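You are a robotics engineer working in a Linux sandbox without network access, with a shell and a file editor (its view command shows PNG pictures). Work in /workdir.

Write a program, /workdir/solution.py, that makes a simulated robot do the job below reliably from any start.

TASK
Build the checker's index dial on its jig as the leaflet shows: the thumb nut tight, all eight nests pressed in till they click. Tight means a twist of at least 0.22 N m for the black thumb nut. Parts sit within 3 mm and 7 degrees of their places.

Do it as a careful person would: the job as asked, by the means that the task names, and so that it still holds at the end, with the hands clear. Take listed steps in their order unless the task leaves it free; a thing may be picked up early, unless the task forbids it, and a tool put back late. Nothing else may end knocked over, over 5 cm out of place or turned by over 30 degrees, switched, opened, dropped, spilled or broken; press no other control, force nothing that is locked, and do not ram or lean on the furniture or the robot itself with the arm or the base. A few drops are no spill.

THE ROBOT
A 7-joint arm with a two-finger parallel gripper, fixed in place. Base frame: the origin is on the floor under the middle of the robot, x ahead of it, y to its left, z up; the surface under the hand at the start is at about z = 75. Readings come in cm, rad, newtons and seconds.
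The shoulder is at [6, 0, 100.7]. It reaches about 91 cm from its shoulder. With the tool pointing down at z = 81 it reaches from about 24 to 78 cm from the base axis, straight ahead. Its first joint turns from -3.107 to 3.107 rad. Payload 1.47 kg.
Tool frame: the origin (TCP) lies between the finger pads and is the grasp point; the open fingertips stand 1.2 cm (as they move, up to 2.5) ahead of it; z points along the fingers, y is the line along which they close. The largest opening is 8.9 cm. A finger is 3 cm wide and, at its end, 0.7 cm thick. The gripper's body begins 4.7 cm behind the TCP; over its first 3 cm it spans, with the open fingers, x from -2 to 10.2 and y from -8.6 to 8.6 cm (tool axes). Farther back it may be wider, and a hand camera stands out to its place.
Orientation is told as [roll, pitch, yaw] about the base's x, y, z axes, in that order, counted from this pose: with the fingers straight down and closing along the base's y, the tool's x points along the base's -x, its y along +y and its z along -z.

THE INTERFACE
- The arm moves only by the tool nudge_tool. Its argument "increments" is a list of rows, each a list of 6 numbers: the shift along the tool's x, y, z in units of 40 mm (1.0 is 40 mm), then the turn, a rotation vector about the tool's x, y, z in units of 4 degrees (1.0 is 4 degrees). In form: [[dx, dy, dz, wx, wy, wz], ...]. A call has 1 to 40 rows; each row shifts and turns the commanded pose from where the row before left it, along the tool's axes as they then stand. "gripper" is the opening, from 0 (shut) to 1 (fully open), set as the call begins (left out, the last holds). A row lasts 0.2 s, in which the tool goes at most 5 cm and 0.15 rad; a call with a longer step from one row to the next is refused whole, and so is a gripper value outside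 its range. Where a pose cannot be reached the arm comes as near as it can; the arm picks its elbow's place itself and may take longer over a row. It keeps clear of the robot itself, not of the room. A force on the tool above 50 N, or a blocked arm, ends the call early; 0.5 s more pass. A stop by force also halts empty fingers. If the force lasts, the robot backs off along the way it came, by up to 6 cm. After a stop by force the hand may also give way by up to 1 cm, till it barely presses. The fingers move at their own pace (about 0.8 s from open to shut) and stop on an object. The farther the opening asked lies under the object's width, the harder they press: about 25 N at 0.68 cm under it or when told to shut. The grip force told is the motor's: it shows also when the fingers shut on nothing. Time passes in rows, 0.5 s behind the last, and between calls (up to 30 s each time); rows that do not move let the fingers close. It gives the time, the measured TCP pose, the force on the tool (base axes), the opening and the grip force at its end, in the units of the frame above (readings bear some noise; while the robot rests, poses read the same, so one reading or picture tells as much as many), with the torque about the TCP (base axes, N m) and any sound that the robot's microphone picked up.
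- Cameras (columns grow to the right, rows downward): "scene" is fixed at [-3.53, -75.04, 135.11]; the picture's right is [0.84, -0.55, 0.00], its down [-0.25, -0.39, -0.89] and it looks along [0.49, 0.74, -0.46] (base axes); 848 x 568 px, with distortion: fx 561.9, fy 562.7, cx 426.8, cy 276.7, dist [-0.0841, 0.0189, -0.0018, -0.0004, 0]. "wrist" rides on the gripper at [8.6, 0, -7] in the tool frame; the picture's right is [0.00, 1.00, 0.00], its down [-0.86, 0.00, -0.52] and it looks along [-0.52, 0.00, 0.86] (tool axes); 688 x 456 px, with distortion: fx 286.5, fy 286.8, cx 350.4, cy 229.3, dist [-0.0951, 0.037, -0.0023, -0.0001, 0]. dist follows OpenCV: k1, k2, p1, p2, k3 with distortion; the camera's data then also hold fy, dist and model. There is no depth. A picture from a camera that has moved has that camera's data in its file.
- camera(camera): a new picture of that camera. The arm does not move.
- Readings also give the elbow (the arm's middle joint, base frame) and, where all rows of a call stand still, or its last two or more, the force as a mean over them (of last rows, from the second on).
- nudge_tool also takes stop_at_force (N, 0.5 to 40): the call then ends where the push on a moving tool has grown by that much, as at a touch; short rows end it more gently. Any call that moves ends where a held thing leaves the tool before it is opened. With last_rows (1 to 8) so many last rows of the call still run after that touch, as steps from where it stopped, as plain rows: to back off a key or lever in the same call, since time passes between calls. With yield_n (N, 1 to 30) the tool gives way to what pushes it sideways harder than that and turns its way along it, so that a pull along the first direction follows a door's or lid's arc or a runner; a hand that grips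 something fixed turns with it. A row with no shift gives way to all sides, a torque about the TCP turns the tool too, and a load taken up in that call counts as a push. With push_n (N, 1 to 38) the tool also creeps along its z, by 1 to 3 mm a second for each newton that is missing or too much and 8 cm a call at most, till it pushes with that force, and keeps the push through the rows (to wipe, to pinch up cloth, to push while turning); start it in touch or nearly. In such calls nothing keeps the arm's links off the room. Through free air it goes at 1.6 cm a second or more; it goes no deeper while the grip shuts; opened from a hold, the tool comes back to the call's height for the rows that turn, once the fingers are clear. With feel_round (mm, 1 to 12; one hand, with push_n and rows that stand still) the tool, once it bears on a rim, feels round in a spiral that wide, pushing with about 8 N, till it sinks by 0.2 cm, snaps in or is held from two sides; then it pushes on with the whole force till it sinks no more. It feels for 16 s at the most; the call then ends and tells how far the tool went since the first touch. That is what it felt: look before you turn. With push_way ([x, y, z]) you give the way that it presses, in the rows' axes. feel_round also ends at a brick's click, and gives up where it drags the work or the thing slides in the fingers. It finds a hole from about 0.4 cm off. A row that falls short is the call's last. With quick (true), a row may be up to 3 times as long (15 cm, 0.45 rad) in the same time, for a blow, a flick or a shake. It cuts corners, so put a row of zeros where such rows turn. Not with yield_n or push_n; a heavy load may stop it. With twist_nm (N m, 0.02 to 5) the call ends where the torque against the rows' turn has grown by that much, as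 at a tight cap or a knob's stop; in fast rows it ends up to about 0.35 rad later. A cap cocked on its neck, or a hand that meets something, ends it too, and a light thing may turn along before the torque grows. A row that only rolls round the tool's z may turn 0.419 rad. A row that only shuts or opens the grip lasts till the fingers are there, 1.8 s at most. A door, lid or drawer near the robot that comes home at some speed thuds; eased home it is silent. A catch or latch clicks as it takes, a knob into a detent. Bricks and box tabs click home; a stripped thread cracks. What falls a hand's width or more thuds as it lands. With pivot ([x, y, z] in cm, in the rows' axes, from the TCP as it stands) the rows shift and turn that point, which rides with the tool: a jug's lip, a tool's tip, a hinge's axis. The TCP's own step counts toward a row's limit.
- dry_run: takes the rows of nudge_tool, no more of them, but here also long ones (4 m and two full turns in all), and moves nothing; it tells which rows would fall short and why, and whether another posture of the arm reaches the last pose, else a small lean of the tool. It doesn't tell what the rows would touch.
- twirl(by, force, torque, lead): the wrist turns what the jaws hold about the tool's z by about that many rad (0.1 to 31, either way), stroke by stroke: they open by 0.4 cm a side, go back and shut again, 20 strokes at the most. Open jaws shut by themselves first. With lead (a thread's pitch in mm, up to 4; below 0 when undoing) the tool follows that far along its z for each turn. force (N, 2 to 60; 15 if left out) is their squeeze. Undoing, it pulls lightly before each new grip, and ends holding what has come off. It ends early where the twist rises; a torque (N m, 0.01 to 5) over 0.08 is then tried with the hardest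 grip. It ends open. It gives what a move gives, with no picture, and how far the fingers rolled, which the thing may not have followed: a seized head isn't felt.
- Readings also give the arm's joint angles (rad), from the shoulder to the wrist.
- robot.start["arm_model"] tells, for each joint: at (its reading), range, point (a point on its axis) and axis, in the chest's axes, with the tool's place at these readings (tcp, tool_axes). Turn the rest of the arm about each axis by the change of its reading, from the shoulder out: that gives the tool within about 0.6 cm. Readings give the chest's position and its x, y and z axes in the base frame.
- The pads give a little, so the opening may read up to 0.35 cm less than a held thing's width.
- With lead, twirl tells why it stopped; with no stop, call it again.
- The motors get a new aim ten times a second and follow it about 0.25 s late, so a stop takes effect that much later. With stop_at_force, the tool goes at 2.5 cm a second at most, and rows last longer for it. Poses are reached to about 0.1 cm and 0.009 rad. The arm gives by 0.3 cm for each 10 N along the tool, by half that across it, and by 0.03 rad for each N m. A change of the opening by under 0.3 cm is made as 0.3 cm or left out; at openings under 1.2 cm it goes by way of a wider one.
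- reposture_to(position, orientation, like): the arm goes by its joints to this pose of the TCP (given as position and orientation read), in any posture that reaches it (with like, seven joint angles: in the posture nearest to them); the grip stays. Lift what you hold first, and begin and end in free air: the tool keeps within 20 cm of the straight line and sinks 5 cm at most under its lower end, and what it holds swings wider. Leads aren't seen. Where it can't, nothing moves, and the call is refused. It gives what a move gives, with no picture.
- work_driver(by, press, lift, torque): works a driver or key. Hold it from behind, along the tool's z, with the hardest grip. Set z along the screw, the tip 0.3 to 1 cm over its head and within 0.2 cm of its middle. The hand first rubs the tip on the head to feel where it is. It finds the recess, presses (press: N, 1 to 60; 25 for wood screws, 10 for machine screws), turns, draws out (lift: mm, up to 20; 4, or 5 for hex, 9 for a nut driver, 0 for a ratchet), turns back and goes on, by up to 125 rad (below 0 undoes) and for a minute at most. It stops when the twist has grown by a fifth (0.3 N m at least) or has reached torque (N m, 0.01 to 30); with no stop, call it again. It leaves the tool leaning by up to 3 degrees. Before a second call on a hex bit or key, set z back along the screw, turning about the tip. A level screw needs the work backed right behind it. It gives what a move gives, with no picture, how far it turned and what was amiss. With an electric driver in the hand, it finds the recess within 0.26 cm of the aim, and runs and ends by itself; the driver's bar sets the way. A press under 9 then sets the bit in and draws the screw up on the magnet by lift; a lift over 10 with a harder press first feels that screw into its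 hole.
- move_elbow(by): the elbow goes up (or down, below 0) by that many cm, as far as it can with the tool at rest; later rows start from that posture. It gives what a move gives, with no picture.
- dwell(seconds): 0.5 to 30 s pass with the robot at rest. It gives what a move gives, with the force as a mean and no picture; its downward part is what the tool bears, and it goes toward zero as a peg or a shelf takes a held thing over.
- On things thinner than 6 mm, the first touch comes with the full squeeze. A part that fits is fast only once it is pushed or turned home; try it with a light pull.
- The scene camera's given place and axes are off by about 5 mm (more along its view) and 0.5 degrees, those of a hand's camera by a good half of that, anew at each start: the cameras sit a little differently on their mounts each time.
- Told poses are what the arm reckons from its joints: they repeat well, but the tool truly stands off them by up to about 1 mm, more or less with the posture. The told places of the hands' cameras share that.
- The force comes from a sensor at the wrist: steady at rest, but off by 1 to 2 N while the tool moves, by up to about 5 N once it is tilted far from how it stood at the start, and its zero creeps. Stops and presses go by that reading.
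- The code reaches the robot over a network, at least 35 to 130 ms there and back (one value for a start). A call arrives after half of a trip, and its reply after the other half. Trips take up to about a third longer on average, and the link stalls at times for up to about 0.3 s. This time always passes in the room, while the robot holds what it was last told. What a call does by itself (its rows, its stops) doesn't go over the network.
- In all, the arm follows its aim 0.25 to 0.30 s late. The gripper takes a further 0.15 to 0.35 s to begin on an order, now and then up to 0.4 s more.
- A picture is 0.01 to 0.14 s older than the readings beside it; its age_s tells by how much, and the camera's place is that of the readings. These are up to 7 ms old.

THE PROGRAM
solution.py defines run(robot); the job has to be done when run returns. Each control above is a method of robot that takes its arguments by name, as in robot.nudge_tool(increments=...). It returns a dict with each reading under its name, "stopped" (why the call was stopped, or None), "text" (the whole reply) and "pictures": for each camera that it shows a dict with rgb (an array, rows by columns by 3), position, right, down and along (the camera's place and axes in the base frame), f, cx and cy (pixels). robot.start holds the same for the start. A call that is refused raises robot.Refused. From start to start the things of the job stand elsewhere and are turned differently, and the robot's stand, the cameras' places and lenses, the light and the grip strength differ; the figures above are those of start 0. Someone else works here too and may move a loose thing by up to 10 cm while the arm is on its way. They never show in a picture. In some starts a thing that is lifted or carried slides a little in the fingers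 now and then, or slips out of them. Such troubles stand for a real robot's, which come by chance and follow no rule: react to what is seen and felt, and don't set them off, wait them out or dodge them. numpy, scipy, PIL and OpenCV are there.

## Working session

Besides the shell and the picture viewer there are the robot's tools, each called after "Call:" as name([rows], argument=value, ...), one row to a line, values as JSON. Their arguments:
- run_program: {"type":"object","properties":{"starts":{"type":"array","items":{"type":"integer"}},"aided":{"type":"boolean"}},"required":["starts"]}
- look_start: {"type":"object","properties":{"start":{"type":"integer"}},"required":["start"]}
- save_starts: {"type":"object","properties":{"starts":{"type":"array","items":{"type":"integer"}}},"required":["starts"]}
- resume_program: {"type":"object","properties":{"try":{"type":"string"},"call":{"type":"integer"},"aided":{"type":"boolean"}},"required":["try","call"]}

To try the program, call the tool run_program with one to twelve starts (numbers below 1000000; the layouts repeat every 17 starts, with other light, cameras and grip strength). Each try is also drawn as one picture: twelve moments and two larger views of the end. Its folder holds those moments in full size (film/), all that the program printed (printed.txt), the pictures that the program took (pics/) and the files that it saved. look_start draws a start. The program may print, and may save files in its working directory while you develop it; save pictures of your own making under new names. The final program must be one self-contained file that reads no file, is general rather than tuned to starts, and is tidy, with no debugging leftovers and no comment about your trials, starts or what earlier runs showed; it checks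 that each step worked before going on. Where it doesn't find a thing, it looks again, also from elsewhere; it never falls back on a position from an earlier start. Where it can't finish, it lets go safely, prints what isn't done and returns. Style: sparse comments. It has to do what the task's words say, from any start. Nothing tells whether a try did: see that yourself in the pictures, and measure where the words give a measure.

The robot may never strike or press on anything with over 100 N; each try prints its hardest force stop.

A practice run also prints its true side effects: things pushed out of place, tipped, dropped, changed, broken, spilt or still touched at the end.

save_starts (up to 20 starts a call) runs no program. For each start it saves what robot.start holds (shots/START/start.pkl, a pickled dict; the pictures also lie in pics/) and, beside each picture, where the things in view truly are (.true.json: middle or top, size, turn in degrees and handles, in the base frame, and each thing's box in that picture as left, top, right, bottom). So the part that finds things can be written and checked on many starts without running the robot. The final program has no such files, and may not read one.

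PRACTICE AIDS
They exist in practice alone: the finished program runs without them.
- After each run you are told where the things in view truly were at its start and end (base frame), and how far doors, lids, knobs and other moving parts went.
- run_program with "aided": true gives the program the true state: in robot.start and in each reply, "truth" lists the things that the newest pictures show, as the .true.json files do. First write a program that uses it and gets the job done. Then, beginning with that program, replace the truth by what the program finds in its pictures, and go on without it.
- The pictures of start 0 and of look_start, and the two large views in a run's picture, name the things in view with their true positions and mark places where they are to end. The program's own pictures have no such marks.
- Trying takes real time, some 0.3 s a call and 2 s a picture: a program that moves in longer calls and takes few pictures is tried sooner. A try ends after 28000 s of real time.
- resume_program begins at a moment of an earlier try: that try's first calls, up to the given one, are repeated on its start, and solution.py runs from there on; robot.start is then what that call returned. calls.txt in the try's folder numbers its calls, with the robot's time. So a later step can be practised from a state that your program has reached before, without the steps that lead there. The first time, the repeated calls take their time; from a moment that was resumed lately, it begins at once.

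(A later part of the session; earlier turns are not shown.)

View /workdir/dev/o.png

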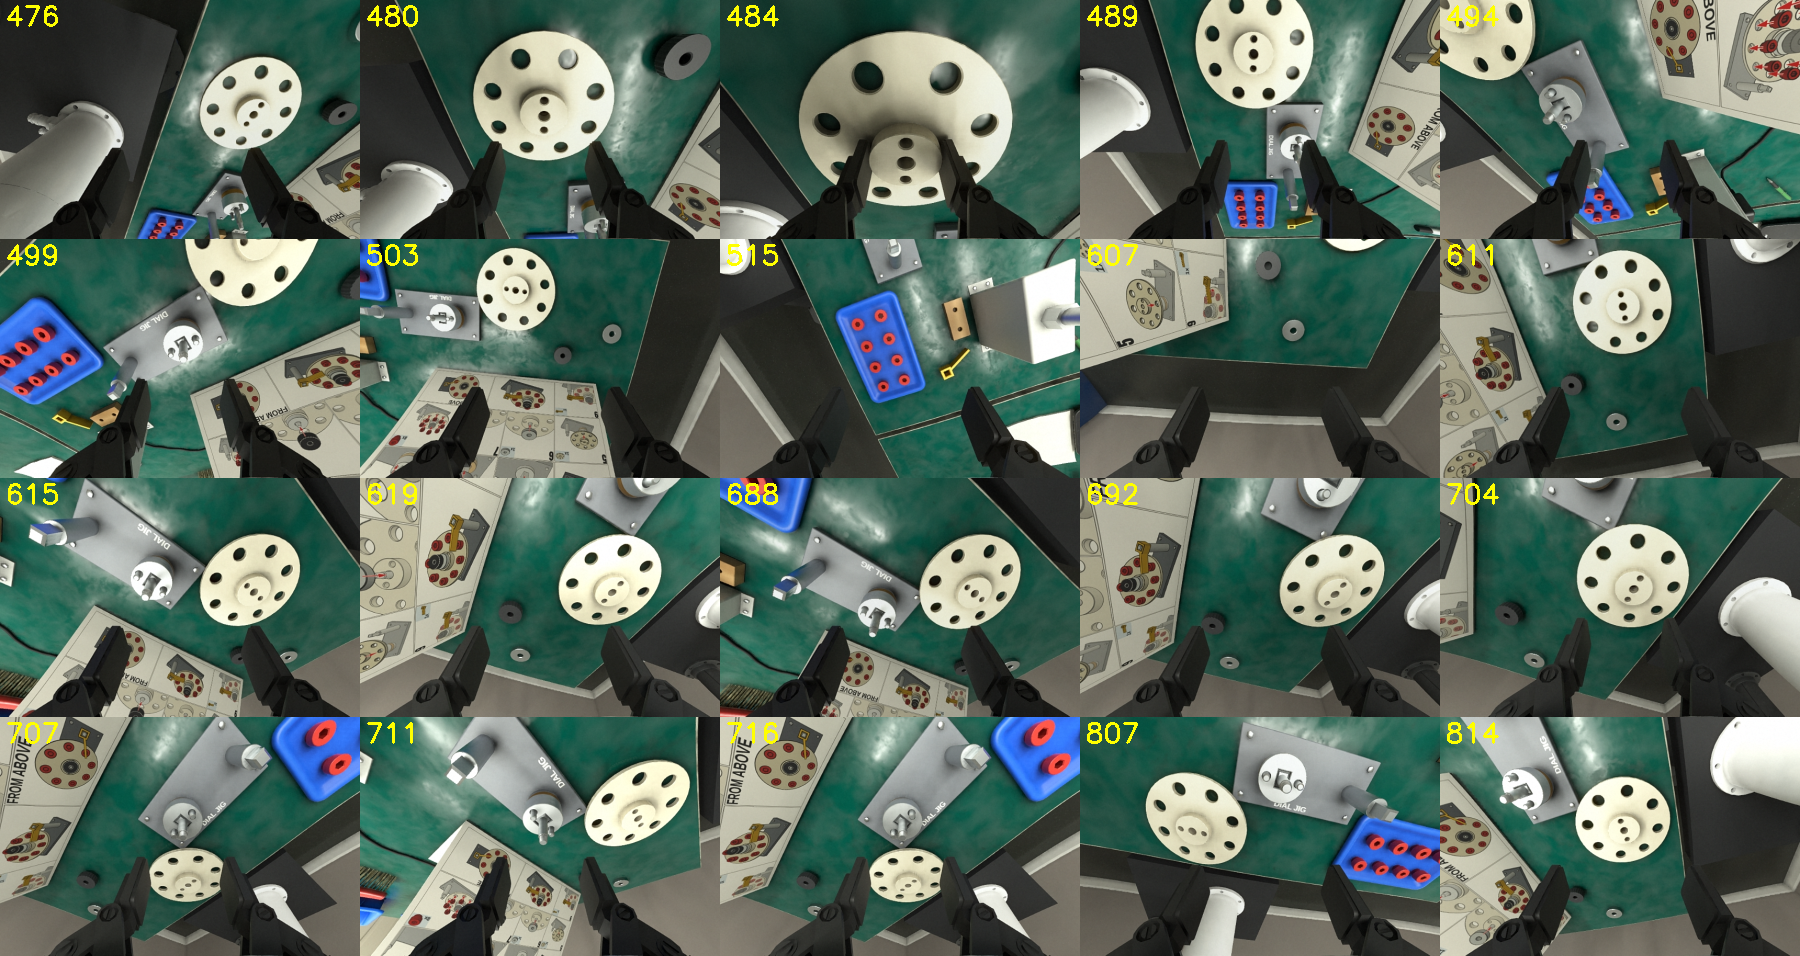

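```bash
cd /workdir && cat dev/t52.py | head -40; sed -n '/def inspect/,/^    def [a-z_]*(self.*$/p' dev/src/f_station.py | head -5; cat dev/src/f_station.py
```

```text
from lg import *
import re
def loadrun(run,start):
    s=pickle.load(open(f'/workdir/shots/{start}/start.pkl','rb'))
    r,l,y=s['orientation']; tool0=tool_pose([*s['position'],y,l,r]); v0=View(s['pictures']['wrist'],tool0,8.9)
    L=inv(v0.told)@tool0; V={}
    for f in glob.glob(f'/workdir/runs/{run}/pics/*_wrist.png'):
        n=int(re.search(r'(\d+)_wrist',f)[1]); p=json.load(open(f[:-3]+'json')); p['rgb']=cv2.imread(f)[...,::-1]
        v=View(p,np.eye(4),8.9); v=View(p,v.told@L,8.9); v.raw=p['rgb']; V[n]=v
    return dict(sorted(V.items()))
def calib(V,last):
    views=[v for n,v in V.items() if 0<n<=last]
    sc,jig=search(views[:4],JIG,pose(z=BENCH),(10,80,-60,70),cell=.35,count=1)[0]
    for g in (views[4:],views): m,jig,share=calibrate(g,jig)
    for v in V.values(): v.mount(*m)
    return m,jig,share
if __name__=='__main__':
    V=loadrun('045_start232',232); m,jig,share=calib(V,58); print(m,jig[:3,3],np.degrees(yaw_of(jig)),share)
    dial=jig@pose(z=5.4,yaw=rad(-2))
    fixed=[Thing(JIG,jig),Thing(DIAL,dial),Thing(CLAMP_RING,jig@pose(z=7.6)),Thing(NUT,jig@pose(z=8.6))]
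    ims=[]
    for k,n in enumerate([413,442,472,503,534,565,595,627]):
        v=V[n]
        if k: fixed.append(Thing(NEST,dial@pose(*NEST_PLACES[k-1],0)))
        points=apply(dial,DIAL.outline[:,:3])
        bare=np.min([s.gap(points) for t in fixed if t.kind in (NEST,CLAMP_RING) for s in t.solids()],0)>.2
        K=replace(DIAL,outline=DIAL.outline[bare])
        T,share=fit([v],K,dial,(.05,.05,0,0,0,.02),(6,3,2),[])
        print(n,(inv(jig)@T)[:3,3],np.degrees(yaw_of(inv(jig)@T)).round(1),round(share,2))
        ims.append(overlay(v,K,T,size=450)[:448,:448])
        if share>.6: dial=T
    cv2.imwrite('o.png',np.vstack([np.hstack(ims[:4]),np.hstack(ims[4:])]))
    dial=jig@pose(z=5.4,yaw=rad(-2))
    for n in (627,630,637,823,827,829):
        for yaw in (0,-1,-2,-3,-4,-5):
            place=jig@pose(yaw=rad(yaw))@pose(*NEST_PLACES[6],5.4)
            scr=[s.grown(-.05) for t in fixed[:-1] for s in t.solids()]
            T,share=fit([V[n]],NEST,place,(.03,.03,.3,0,0,0),(5,3,2),scr)
            print(n,yaw,(T-place)[:3,3].round(2),round(share,2),end=' | ')
        print()
    def inspect(self, kind, T):
        """Looks closely, from three sides, at a part that lies about there. Gives the fit's merit and the thing."""
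        views, solids, middle = [], self.solids(), apply(T, kind.middle)
        around = middle + (kind.radius + 1) * circle(1, 0, n=8)[:, :3] + UP

# ---------------------------------------------------------------- the station

BENCH_AREA = (-47, 51, -22, 30)


class Station:
    """Knows what stands where on the bench, and moves the hand clear of it."""

    def __init__(self, arm):
        self.arm = arm
        self.random = np.random.default_rng(0)
        self.jig = None
        self.fixed, self.loose = [], []
        self.held = None            # its pose is counted from the tool
        self.first_views = []
        self.strays = []            # where fallen parts were thought to be
        self.trail = deque(maxlen=6)

    def solids(self, but=None):
        things = [thing for thing in self.fixed + self.loose if thing is not but]
        return [COLUMN, CHECKER.at(self.jig)] + [solid for thing in things for solid in thing.solids()]

    def screens(self):
        return [s for thing in self.fixed for s in thing.solids() if s.T[2, 3] + s.half[2] > BENCH + 9]

    def holding(self):
        return self.held is not None and self.arm.gap > span(self.held.kind, inv(self.held.T)) - 0.5

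    def riding_points(self):
        load = [solid.skin(1.5) for solid in self.held.solids()] if self.held else []
        return np.vstack([hand_points(round(self.arm.gap, 1), 1.5), *load])

    def way_to(self, goal, margin=0.0):
        solids = [solid if solid is COLUMN else solid.grown(margin) for solid in self.solids()]
        solids.append(box(-100, 100, -100, 100, 0, BENCH + 3))
        return route(self.arm.aim, goal, self.trail, self.riding_points(), solids)

    def follow(self, way):
        if way is None:
            raise Trouble('there is no clear way for the hand')
        for state in way:
            self.trail.append(self.arm.aim)
            if not self.arm.glide(state, 3.5 if self.held else 4.5):
                if self.held and not self.holding():
                    raise Trouble('the part slipped out of the fingers')
                back = self.trail[-1] - self.arm.aim
                self.arm.move(self.arm.aim + back / max(4 * effort(back, 0), 1), 2)
                raise Trouble('the hand was held up on its way')

    def travel(self, goal):
        self.follow(self.way_to(goal))

    def rest(self):
        side = azimuth(self.arm.aim)
        return near_robot(side, self.arm.aim[3] - side, 32, 33)

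    def set_jaws(self, opening):
        """Changes the opening of the empty hand where there is room for that."""
        swept = np.vstack([hand_points(round(gap, 1), 1.5) for gap in np.linspace(self.arm.gap, opening, 5)])
        states = np.array([above(self.arm.aim, height) for height in (0, 3, 6, 12)] + [self.rest()])
        roomy = reachable(states) & (gaps(states, swept, self.solids()).min(1) > 1)
        if abs(opening - self.arm.gap) > 0.3 and not roomy[0]:
            self.travel(states[np.argmax(roomy) or -1])
        self.arm.grip(opening)

    def look(self, target, reach, worth, margin=0.0):
        """Takes a picture of the target from the place whose view is worth the most, if there is one."""
        states = []
        for turn, lean, ahead, aside in product(rad(np.arange(20, 341, 40)), rad([0, -15, 15, 30]),
                                                (0.2, 0.5), (0, -0.5, 0.5)):
            state = np.r_[0, 0, 0, azimuth(target) + turn, lean, 0]
            ray = np.array([-ahead, aside, 1])
            state[:3] = target - apply(tool_pose(state), self.arm.lens + reach * ray / norm(ray))
            states.append(state)
        states = np.array(states)
        room = gaps(states, self.riding_points(), self.solids()).min(1)
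        states = states[reachable(states) & (states[:, 2] > BENCH + 9) & (room > MARGIN + 0.5 + margin)]
        scores = np.array([worth(self.arm.view.moved(tool_pose(state))) for state in states])
        states, scores = states[scores > 0], scores[scores > 0]
        scores = scores / scores.max(initial=1e-9) - 0.04 * effort(states, self.arm.aim) - 0.2 * np.abs(states[:, 4])
        for state in states[np.argsort(-scores)[:9:3]]:
            way = self.way_to(state, margin)
            if way is not None:
                self.follow(way)
                return self.arm.picture()
        return None

    def sweep(self, radius, height):
        """Pictures from an arc close to the robot, where nothing on the bench is in the way."""
        arm, views = self.arm, []
        sides = rad([-50, -10, 30, 70])[::1 if azimuth(arm.state) < rad(10) else -1]
        turn = rad(25 if arm.state[3] - azimuth(arm.state) < np.pi else 335)
        for side in (azimuth(arm.state), *sides):
            arm.glide(near_robot(side, turn, radius, height))
            if side in sides:
                views.append(arm.picture())
        return views

    def find_jig(self):
        """Finds the jig and what stands by it, and calibrates the camera on it. Gives the pictures taken."""
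        views = []
        for radius, height in ((30, 35), (33, 43), (27, 29)):
            views += self.sweep(radius, height)
            score, self.jig = search(views, JIG, pose(z=BENCH), (10, 80, -60, 70), cell=0.35, count=1)[0]
            if score < 0.5:
                continue
            self.find_furniture(views)
            close = self.circle_jig()
            for group in (close, close + views):
                self.arm.mounting, self.jig, share = calibrate(group, self.jig)
            for view in close + views:
                view.mount(*self.arm.mounting)
            if share > 0.6:
                self.find_furniture(views + close)
                return views + close
        raise GiveUp('the jig was not found')

    def circle_jig(self):
        middle, outline = apply(self.jig, [4.5, 0, 1.2]), apply(self.jig, JIG.outline[:, :3])
        stations = [(20, 30), (100, 22), (180, 24), (260, 22), (340, 24)]
        views = []
        for turn, reach in stations[::1 if self.arm.state[3] - azimuth(self.arm.state) < np.pi else -1]:
            def worth(view):
                return view.sees(outline).mean() * np.exp(-abs(state_of(view.tool)[3] - azimuth(middle) - rad(turn)))
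            views.append(self.look(middle, reach, worth, margin=1.5))
        return [view for view in views if view]

    def find_furniture(self, views):
        _, leaflet = search(views, LEAFLET, self.jig, (-45, 20, 0, 26), yaws=rad(np.arange(-8, 8.1)), count=1)[0]
        _, mast = search(views, MAST, self.jig, (12, 45, 5, 28), yaws=[0], count=1)[0]
        self.fixed[:3] = Thing(JIG, self.jig), Thing(LEAFLET, leaflet), Thing(MAST, mast)

    def cover(self, views, times):
        """Adds pictures, from other places each time, till every spot of the bench shows in that many."""
        views, screens = list(views), self.screens()
        spots = plane_grid(self.jig, (-44, 47, -17, 25), 1.0, 3.0).reshape(-1, 3)
        spots = spots[np.min([s.gap(spots) for thing in self.fixed for s in thing.solids()], axis=0) > 1.5]
        spots = spots[norm(spots - SHOULDER, axis=1) < 90]

        def shown(view):
            sight = view.T[:3, 3] - spots
            return view.sees(spots, screens) & (norm(sight, axis=1) < np.minimum(46, sight[:, 2] / 0.78))

        def worth(view):
            fresh = min([distance(view.T, other.T) / 10 for other in views] + [1])
            return fresh * ((shown(view) & (counts < times)).sum() - 2)
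        counts = sum(map(shown, views), np.zeros(len(spots), int))
        while (counts < times).any():
            near = (norm(spots[counts < times, None] - spots, axis=2) < 16) & (counts < times)
            pull = np.exp(-norm(spots[counts < times] - self.arm.state[:3], axis=1) / 60)
            near = near[np.argmax(near.sum(1) * pull)]
            view = self.look(spots[near].mean(0), self.random.uniform(30, 38), worth)
            views += [view] if view else []
            counts += shown(view) if view and (shown(view) & (counts < times)).any() else near
        return views

    def survey(self, wanted, views=()):
        """Looks over the whole bench and lists the loose things that stand flat on it."""
        self.set_jaws(FULL_OPENING)
        views = self.cover(views, 1)
        self.first_views = self.first_views or views
        self.loose = []
        for kind, count in wanted.items():
            self.loose += self.identify(views, kind, count)
        return views

    def identify(self, views, kind, count):
        if kind is DOWEL:
            blocks = [thing for thing in self.loose if thing.kind is BLOCK]
            return [Thing(DOWEL, block.T @ pose(x, 0, 0.5)) for block in blocks for x in (-2.2, 2.2)]
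        known = [solid for thing in self.fixed + self.loose for solid in thing.solids()]
        frame, found = raised(self.jig, 0.3 if kind is NEST else 0), []
        for score, T in search(views, kind, frame, BENCH_AREA, [s.grown(0.3) for s in known], count=count + 14):
            floors = [thing.solids()[0] for thing in self.loose if thing.kind is TRAY]
            T[2, 3] = BENCH + 0.3 * any(floor.gap(T[:3, 3]) < 0.1 for floor in floors)
            T, share = fit(views, kind, T, (0.5, 0.5, 0, 0, 0, 0.1 * bool(kind.period)), (3, 2), known)
            if score > 0.3 and share > 0.5 and has_colour(face_colour(views, kind, T, known), kind.colour):
                found.append((score * share, dial_by_its_dowel_holes(views, T) if kind is DIAL else T))
        return [Thing(kind, T) for _, T in sorted(found, key=lambda hit: -hit[0])[:count]]

    def novelty(self, merit, kind, T):
        """What is left of a fit's merit beyond the edges that were there before anything fell."""
        solids = self.solids()
        views = nearest_views(self.first_views, apply(T, kind.middle) + UP, solids)
        return merit - 0.8 * max(agreement(views, kind, T, solids), 0)

    def suspects(self, kind, views, hooks):
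        """(merit, pose) for the places where the pictures seem to show a fallen part; the best first."""
        solids = self.solids()
        low, high = (grounded(plane_grid(self.jig, BENCH_AREA, z, 0.25), solids) for z in (1, 20))
        points = np.vstack([ground[fresh & coloured(views, kind, ground + height * UP, solids)] + 0.5 * UP
                            for ground, fresh in ((low, True), (high, (high > low).any(-1)))
                            for height in (0.5, kind.level - 0.05)])
        centres = patches(points[self.in_the_open(kind, points)], max(kind.radius, 2.5))
        starts = [search_resting(views, kind, centre, solids) for centre in centres]
        starts += [search_hanging(views, kind, hook, solids) for hook in hooks]
        hits = [fit_tumbled(views, kind, start, solids) for start in starts]
        hits = [(self.novelty(merit, kind, T), T) for merit, T in hits if merit > 0.2 and self.plausible(kind, T)]
        return sorted((hit for hit in hits if hit[0] > 0.12), key=lambda hit: -hit[0])

    def find_stray(self, kind, views, hooks):
        """Looks for a part that has fallen anywhere and in any way. The hooks are points where it may have caught."""
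        tried, seen = [], []
        for _, T in self.suspects(kind, self.cover(views + self.circle_jig(), 2), hooks):
            if len(tried) == 5 or any(rank > 0.35 for rank, _ in seen):
                break
            if all(distance(T, other) > 3 for other in tried):
                tried.append(T)
                merit, thing = self.inspect(kind, T)
                merit = merit > 0.3 and self.novelty(merit, kind, thing.T)
                if merit > 0.22:
                    seen.append((merit - 0.04 * self.times_found(thing), thing))
        _, thing = max(seen, key=lambda hit: hit[0], default=(0, None))
        self.strays += [thing.middle] if thing else []
        return thing

    def times_found(self, thing):
        return sum(norm(spot - thing.middle) < 1 for spot in self.strays)

    def in_the_open(self, kind, points):
        """Which points are over the bench, but not over the leaflet, the mast or a mounted part of that kind."""
        u, v, _ = np.moveaxis(apply(inv(self.jig), points), -1, 0)
        taken = [solid.grown(0.4) for thing in self.fixed if thing.kind in (LEAFLET, MAST, kind)
                 for solid in thing.solids()]
        return (u > -44.5) & (u < 48.5) & (v > -19.6) & (grounded(points, taken)[..., 2] == BENCH)

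    def plausible(self, kind, T):
        """Whether the part would be in the open there, and not inside another loose thing."""
        point = apply(T, kind.middle) + 0.3 * UP
        return self.in_the_open(kind, point) and all(s.gap(point) > -0.2 for t in self.loose for s in t.solids())

    def inspect(self, kind, T):
        """Looks closely, from three sides, at a part that lies about there. Gives the fit's merit and the thing."""
        views, solids, middle = [], self.solids(), apply(T, kind.middle)
        around = middle + (kind.radius + 1) * circle(1, 0, n=8)[:, :3] + UP

        def worth(view):
            sight = unit(view.T[:3, 3] - middle)
            fresh = min([norm(sight - unit(other.T[:3, 3] - middle)) for other in views] + [0.7])
            return view.sees(around, solids).mean() ** 2 * sight[2] * fresh
        for _ in range(3):
            views += filter(None, [self.look(middle, 19 + kind.radius, worth) or self.look(middle, 30, worth)])
        merit, T = fit_tumbled(views, kind, [T] + search_resting(views, kind, middle, solids), solids)
        if T is None or not self.plausible(kind, T):
            return 0.0, None
        if kind in TWO_FACED and T[2, 2] < 0:
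            T = flipped(kind, T)
        if kind is DIAL:
            T = dial_by_its_dowel_holes(views, T)
        flat = pose(*grounded(T[:3, 3], [s for s in solids if s.half[:2].min() > 4]), yaw_of(T))
        if tilt_of(T) < rad(4) and distance(T, flat) < 0.25:
            return merit, Thing(kind, flat, stray=kind is DOWEL)
        return merit, Thing(kind, T, stray=True)
```

```bash
cd /workdir && sed -n '/^def span/,$p' dev/src/e_planning.py; sed -n '566,582p;637,655p;756,772p' runs/059_start123456/calls.txt | tr '\n' ';'
```

```text
def span(kind, grasp):
    """The part's width between the fingers."""
    return kind.level if abs(grasp[2, 1]) > 0.7 else kind.width


def upright_grasps(kind, leans):
    """(cost, tool pose on the part) with the fingertips as low on it as they may be."""
    for lean, offset in product(leans, kind.offsets):
        height = kind.band[0] + 1.5 * abs(np.sin(lean)) + offset * np.sin(lean)
        if height < kind.band[1] - 0.35:
            T = tool_pose([0, 0, height, 0, lean, 0]) @ pose(-offset, 0, -fingertip(kind.width))
            yield 14 * abs(lean) + abs(offset), T


def lying_grasps(thing):
    """(cost, tool pose on the part) for a part that has fallen over, with the fingers closing level across it."""
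    kind = thing.kind
    spin = np.arctan2(thing.T[2, 1], thing.T[2, 0])
    across = (thing.T @ pose(yaw=spin - wrap(spin, np.pi / 2) * (kind is GATE)))[:3, 1]
    along = unit(np.cross(across, UP))
    floor = apply(thing.T, kind.rims[:, :3])[:, 2].min()
    heights = [np.mean(kind.band) + 0.3 * np.ptp(kind.band) * thing.T[2, 2]]
    if kind is DOWEL:
        heights = kind.level - 0.35, kind.level / 2, 0.35
    for height, lean, offset, depth in product(heights, rad([0, -30, 30, 40, 50]), (-1.3, -0.7, 0, 0.7, 1.3),
                                               (0.2, 0.5, 0.9)):
        level = pose(*apply(thing.T, height * UP))
        level[:3, :3] = np.c_[along, across, np.cross(along, across)]
        if level[2, 3] - 1.5 * abs(np.sin(lean)) - offset * np.sin(lean) - depth * np.cos(lean) > floor + 0.08:
            for yaw in (0, np.pi):
                T = level @ tool_pose([0, 0, 0, yaw, lean, 0]) @ pose(-offset, 0, depth - fingertip(kind.width))
                yield 4 * (1 - min(depth, 1.5 - abs(offset))), inv(thing.T) @ T


def awkwardness(tools, opening, solids):
    """A cost for standing at each tool pose: high near solids and the wrist's limit, endless if impossible."""
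    tools, states, points = np.asarray(tools), state_of(tools), hand_points(opening, 0.8)
    cost, possible = np.full(len(states), np.inf), reachable(states) & reachable(above(states, HOVER))
    heights = tools[possible, 2, :3] @ points.T + states[possible, 2:3] - BENCH
    possible[possible] = (heights > np.where(points[:, 2] < -3, 1.0, 0.03)).all(1)
    if possible.any():
        good = states[possible]
        gap = gaps(good, points, [solid.filled() for solid in solids])
        strain = 0.3 * ((good[:, 3] - azimuth(good)) / np.pi - 1) ** 6 + 2 * good[:, 4] ** 2 + 8 * np.abs(good[:, 5])
        cost[possible] = np.where(gap.min(1) > 0.05, 6 * np.exp(-gap / 0.4).sum(1) + strain, np.inf)
    return cost, states


def awkward_to_take(thing, tools, width, solids):
    """The same for taking the thing, with the fingers open round it and shut on it."""
    cost, states = awkwardness(tools, width + PLAY, solids + thing.solids())
    if np.isfinite(cost).any():
        cost = np.maximum(cost, awkwardness(tools, width, solids)[0])
    return cost, states


def random_grasp(thing, random):
    """(cost, tool pose on the part) for a grasp that may be shallow, off-centre, askew or on the part's two ends."""
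    kind = thing.kind
    low = 0 if kind is DOWEL and thing.lies else kind.band[0]
    height, yaw, offset, aside, depth = random.uniform((low + 0.3, 0, -1.3, -0.45, 0.2),
                                                       (kind.level - 0.3, 2 * np.pi, 1.3, 0.45, 1.0))
    lean, roll = random.normal(0, (0.35, 0.15)) * random.integers(2, size=2)
    grasp = inv(thing.T) @ tool_pose([0, 0, 0, yaw, lean, roll])
    closing, width = grasp[:3, 1], span(kind, grasp)
    by_ends = abs(closing[2]) > 0.7
    grasp[:3, 3] = kind.middle if by_ends else height * UP
    square = np.eye(3)[np.argmax(np.abs(closing))] if by_ends or kind is GATE else unit(closing * [1, 1, 0])
    x, _, z = np.abs(square @ grasp[:3, :3])
    skew, hold = np.hypot(x, z), min(1.5 - abs(offset) - x * width / 2, depth - z * width / 2)
    firm = hold > 0.15 and skew < (0.35 if kind is DOWEL else 0.12)
    cost = 20 - 8 * hold + 4 * abs(aside) + 10 * skew + 3 * by_ends if firm else np.inf
    return cost, grasp @ pose(offset, aside, depth - fingertip(width))


def odd_grasps(thing, solids, random):
    """The best of many random grasps, for a part in a tight spot."""
    ways = []
    for _ in range(20):
        drawn = [random_grasp(thing, random) for _ in range(2000)]
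        for width in thing.kind.width, thing.kind.level:
            group = [(base, grasp) for base, grasp in drawn if base < np.inf and span(thing.kind, grasp) == width]
            if group:
                costs, _ = awkward_to_take(thing, [thing.T @ grasp for _, grasp in group], width, solids)
                ways += [(cost + way[0], way) for cost, way in zip(costs, group) if cost < np.inf]
    return [way for _, way in sorted(ways, key=lambda way: way[0])[:20]]


def choose_grasp(thing, place, solids, grasps):
    """The best way to take the thing and set it at the place: (cost, tool state on it, its pose at the place)."""
    kind = thing.kind
    yaws = np.arange(0, 2 * np.pi, np.pi / 2 if kind is GATE else rad(15))
    turned = np.array([pose(yaw=yaw) for yaw in yaws])
    pairs = np.abs(wrap(yaws[:, None] - yaws, kind.period or 1e-6)) < 1e-3
    lowest, best = raised(place, kind.drop * (tilt_of(place) < 0.1)), (np.inf, None, None)
    for base, grasp in grasps:
        if base > best[0]:
            continue
        width = span(kind, grasp)
        taking, from_states = awkward_to_take(thing, thing.T @ turned @ grasp, width, solids)
        if np.isinf(taking).all():
            continue
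        setting, to_states = awkwardness(lowest @ turned @ grasp, width + PLAY, solids)
        cost = base + taking[:, None] + setting + 0.1 * np.abs(from_states[:, None, 3] - to_states[:, 3])
        i, j = np.unravel_index(np.argmin(np.where(pairs, cost, np.inf)), cost.shape)
        if pairs[i, j] and cost[i, j] < best[0]:
            best = cost[i, j], from_states[i], place @ pose(yaw=yaws[j] - yaws[i])
    return best


def choose_turn(thing, spots, solids):
    """The best way to set a fallen part more upright on a spot: (tool state on it, its new pose), or None."""
    kind, opening, ways = thing.kind, thing.kind.width + PLAY, []
    turned = np.array([pose(yaw=yaw) for yaw in np.arange(0, 2 * np.pi, np.pi / 2 if kind is GATE else rad(15))])
    for base, grasp in lying_grasps(thing):
        taking, states = awkward_to_take(thing, thing.T @ turned @ grasp, kind.width, solids)
        grasp = turned[np.argmin(taking)] @ grasp
        for lean in rad(np.arange(-30, 51, 10)):
            tool = tool_pose([0, 0, 0, 0, lean, 0])
            foot = apply(tool @ inv(grasp), kind.rims[:, :3])[:, 2].min()
            fall = max(foot - apply(tool, hand_points(opening, 0.8))[:, 2].min() + 0.1, 0)
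            tilt = tilt_of(tool @ inv(grasp))
            if tilt < tilt_of(thing.T) - rad(25):
                cost = base + taking.min() + 12 * max(tilt, rad(10)) + 6 * fall
                ways.append((cost, states[np.argmin(taking)], grasp, lean, BENCH - foot + fall))
    for cost, state, grasp, lean, height in sorted(ways, key=lambda way: way[0])[:40]:
        tools = tool_pose([[*spot[:2], height, yaw, lean, 0] for spot in spots for yaw in rad(np.arange(0, 360, 30))])
        setting, _ = awkwardness(tools, opening, solids)
        if cost + setting.min() < np.inf:
            return state, tools[np.argmin(setting + 0.005 * np.arange(len(tools)))] @ inv(grasp)
    return None


566 920.5 s nudge_tool;567 921.9 s nudge_tool;568 922.0 s camera;569 932.0 s nudge_tool;570 933.3 s nudge_tool;571 934.1 s nudge_tool;572 937.9 s nudge_tool;573 939.1 s nudge_tool;574 940.9 s nudge_tool;575 942.1 s nudge_tool;576 943.7 s nudge_tool;577 944.9 s nudge_tool;578 945.0 s camera;579 946.8 s nudge_tool;580 948.0 s reposture_to;581 948.1 s camera;582 949.9 s nudge_tool;637 1038.2 s nudge_tool;638 1039.7 s nudge_tool;639 1039.8 s camera;640 1049.6 s nudge_tool;641 1051.2 s nudge_tool;642 1052.1 s nudge_tool;643 1055.8 s nudge_tool;644 1057.2 s nudge_tool;645 1059.0 s nudge_tool;646 1060.2 s nudge_tool;647 1061.0 s nudge_tool;648 1062.4 s nudge_tool;649 1064.4 s nudge_tool;650 1065.2 s nudge_tool;651 1065.3 s camera;652 1067.2 s nudge_tool;653 1068.4 s reposture_to;654 1068.5 s camera;655 1070.2 s nudge_tool;756 1243.6 s reposture_to;757 1245.0 s nudge_tool;758 1245.1 s camera;759 1254.3 s nudge_tool;760 1255.8 s nudge_tool;761 1257.3 s nudge_tool;762 1258.1 s nudge_tool;763 1262.0 s nudge_tool;764 1263.4 s nudge_tool;765 1265.3 s nudge_tool;766 1266.6 s nudge_tool;767 1267.8 s nudge_tool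;768 1269.2 s nudge_tool;769 1270.3 s reposture_to;770 1270.4 s camera;771 1271.5 s nudge_tool;772 1280.1 s nudge_tool;
```

Call:
save_starts(starts=[123456])

```text
shots/123456: start.pkl, pics/000_scene.true.json, pics/000_wrist.true.json
```

```bash
cd /workdir/dev && cat lg.py | head -40; sed -n '/^def fit_tumbled/,/^def /p;/^def search_resting/,/^def /p;/^def dial_by_its/,/^def /p' src/c_vision.py
```

```text
import sys,glob,pickle,json,time; sys.path.insert(0,'/workdir/dev')
from sol import *
from mont import mont
np.set_printoptions(precision=3,suppress=True,linewidth=190)
def load(run):
    d=pickle.load(open(glob.glob(f'/workdir/runs/{run}*/log.pkl')[0],'rb')); V=[]
    for p,T,g in d['views']:
        if p['rgb'].ndim<3: p['rgb']=cv2.imdecode(p['rgb'],1)
        v=View(p,T,g); v.mount(*d['mounting']); v.raw=p['rgb']; v.gap=g; V.append(v)
    return d,V
def overlay(v,kind,T,half=None,zoom=4,reach=3,screens=(),size=None,gain=1,tum=False):
    P=v.project(apply(T,kind.outline[:,:3])); c=(P.min(0)+P.max(0))/2
    half=half or (P.max(0)-P.min(0)).max()/2+12
    if size: zoom=size/2/half
    M=np.array([[zoom,0,zoom*(half-c[0])],[0,zoom,zoom*(half-c[1])]]); n=int(2*half*zoom)
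    im=cv2.warpAffine(np.clip(255*(v.raw[...,::-1]/255.)**(1/gain),0,255).astype(np.uint8),M,(n,n),flags=cv2.INTER_CUBIC)
    pts,at,ac,good=v.trace(kind.all_edges if tum else kind.edges,T,reach,screens); P=v.project(apply(T,pts)); shown=range(len(P))
    f=lambda p:tuple((16*(M@np.r_[p,1])).round().astype(int))
    for i,a,g in zip(shown,at,good):
        cv2.circle(im,f(P[i]),24,(0,255,0),-1,cv2.LINE_AA,4)
        if g: cv2.circle(im,f(a),20,(0,0,255),-1,cv2.LINE_AA,4)
    return im
def dial_by_its_dowel_holes(views, T):
    """The nest holes repeat every 45 degrees; the dark dowel holes tell those turns apart."""
    turns = [T @ pose(yaw=yaw) for yaw in rad([0, 45, 90, 135])]
    holes = np.array([apply(turn, [(-DOWEL_CIRCLE, 0, 2.1), (DOWEL_CIRCLE, 0, 2.1)]) for turn in turns])
    light = sum(v.sample(v.project(holes)).sum((1, 2)) for v in views if v.sees(holes).all())
    return turns[np.argmin(light)]


def pose_in_hand(view, kind, believed):
def search_resting(views, kind, centre, solids):
    """Poses of a part that may rest on the solids anywhere round the centre."""
    span = kind.radius + 5.5
    ground = grounded(plane_grid(pose(*centre), (-span, span, -span, span), 2, 0.1), solids)
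    places = plane_grid(pose(*centre), (-3, 3, -3, 3), 0, 0.2).reshape(-1, 1, 3)

    def spots(turn):
        rims = apply(turn, kind.rims[:, :3])
        column, row, _ = np.moveaxis(np.rint((places + rims - ground[0, 0]) / 0.1).astype(int), -1, 0)
        return np.c_[places[:, 0, :2], (ground[row, column, 2] - rims[:, 2]).max(1)]
    return search_attitudes(nearest_views(views, centre, solids), kind, centre, spots)


def search_hanging(views, kind, centre, solids):
def fit_tumbled(views, kind, guesses, solids):
    """Fits a part that may lie in any way. Gives how well the pictures bear out the best pose, and that pose."""
    def refine(T):
        middle = apply(T, kind.middle)
        T, _ = fit(views, kind, T, (0.3, 0.3, 0.15, 0.15, 0.15, 0.15), (4, 3, 2), solids, pose(*middle),
                   edges=kind.all_edges)
        rims = apply(T, kind.rims[:, :3])
        sunk = (grounded(rims, solids) - rims)[:, 2].max()
        if kind is DOWEL and abs(sunk) < 0.45:
            T = raised(T, sunk)
        return agreement(views, kind, T, solids), T
    views = nearest_views(views, apply(guesses[0], kind.middle + UP), solids) if guesses else []
    if len(views) < 2:
        return 0.0, None
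    _, T = max(map(refine, guesses), key=lambda hit: hit[0])
    spins = rad(np.arange(0, 180, 15) if kind in (HUB, DIAL) else [0])
    merit, T = max((refine(T @ pose(yaw=spin)) for spin in spins), key=lambda hit: hit[0])
    body = Thing(kind, T).solids()
    face = np.vstack([solid.grown(-0.2).skin(0.4) for solid in body]) + 0.15 * UP
    face = face[np.min([solid.gap(face + 0.3 * UP) for solid in body], axis=0) > 0]
    return merit * (coloured(views, kind, face[None], []).mean() > 0.4), T
```

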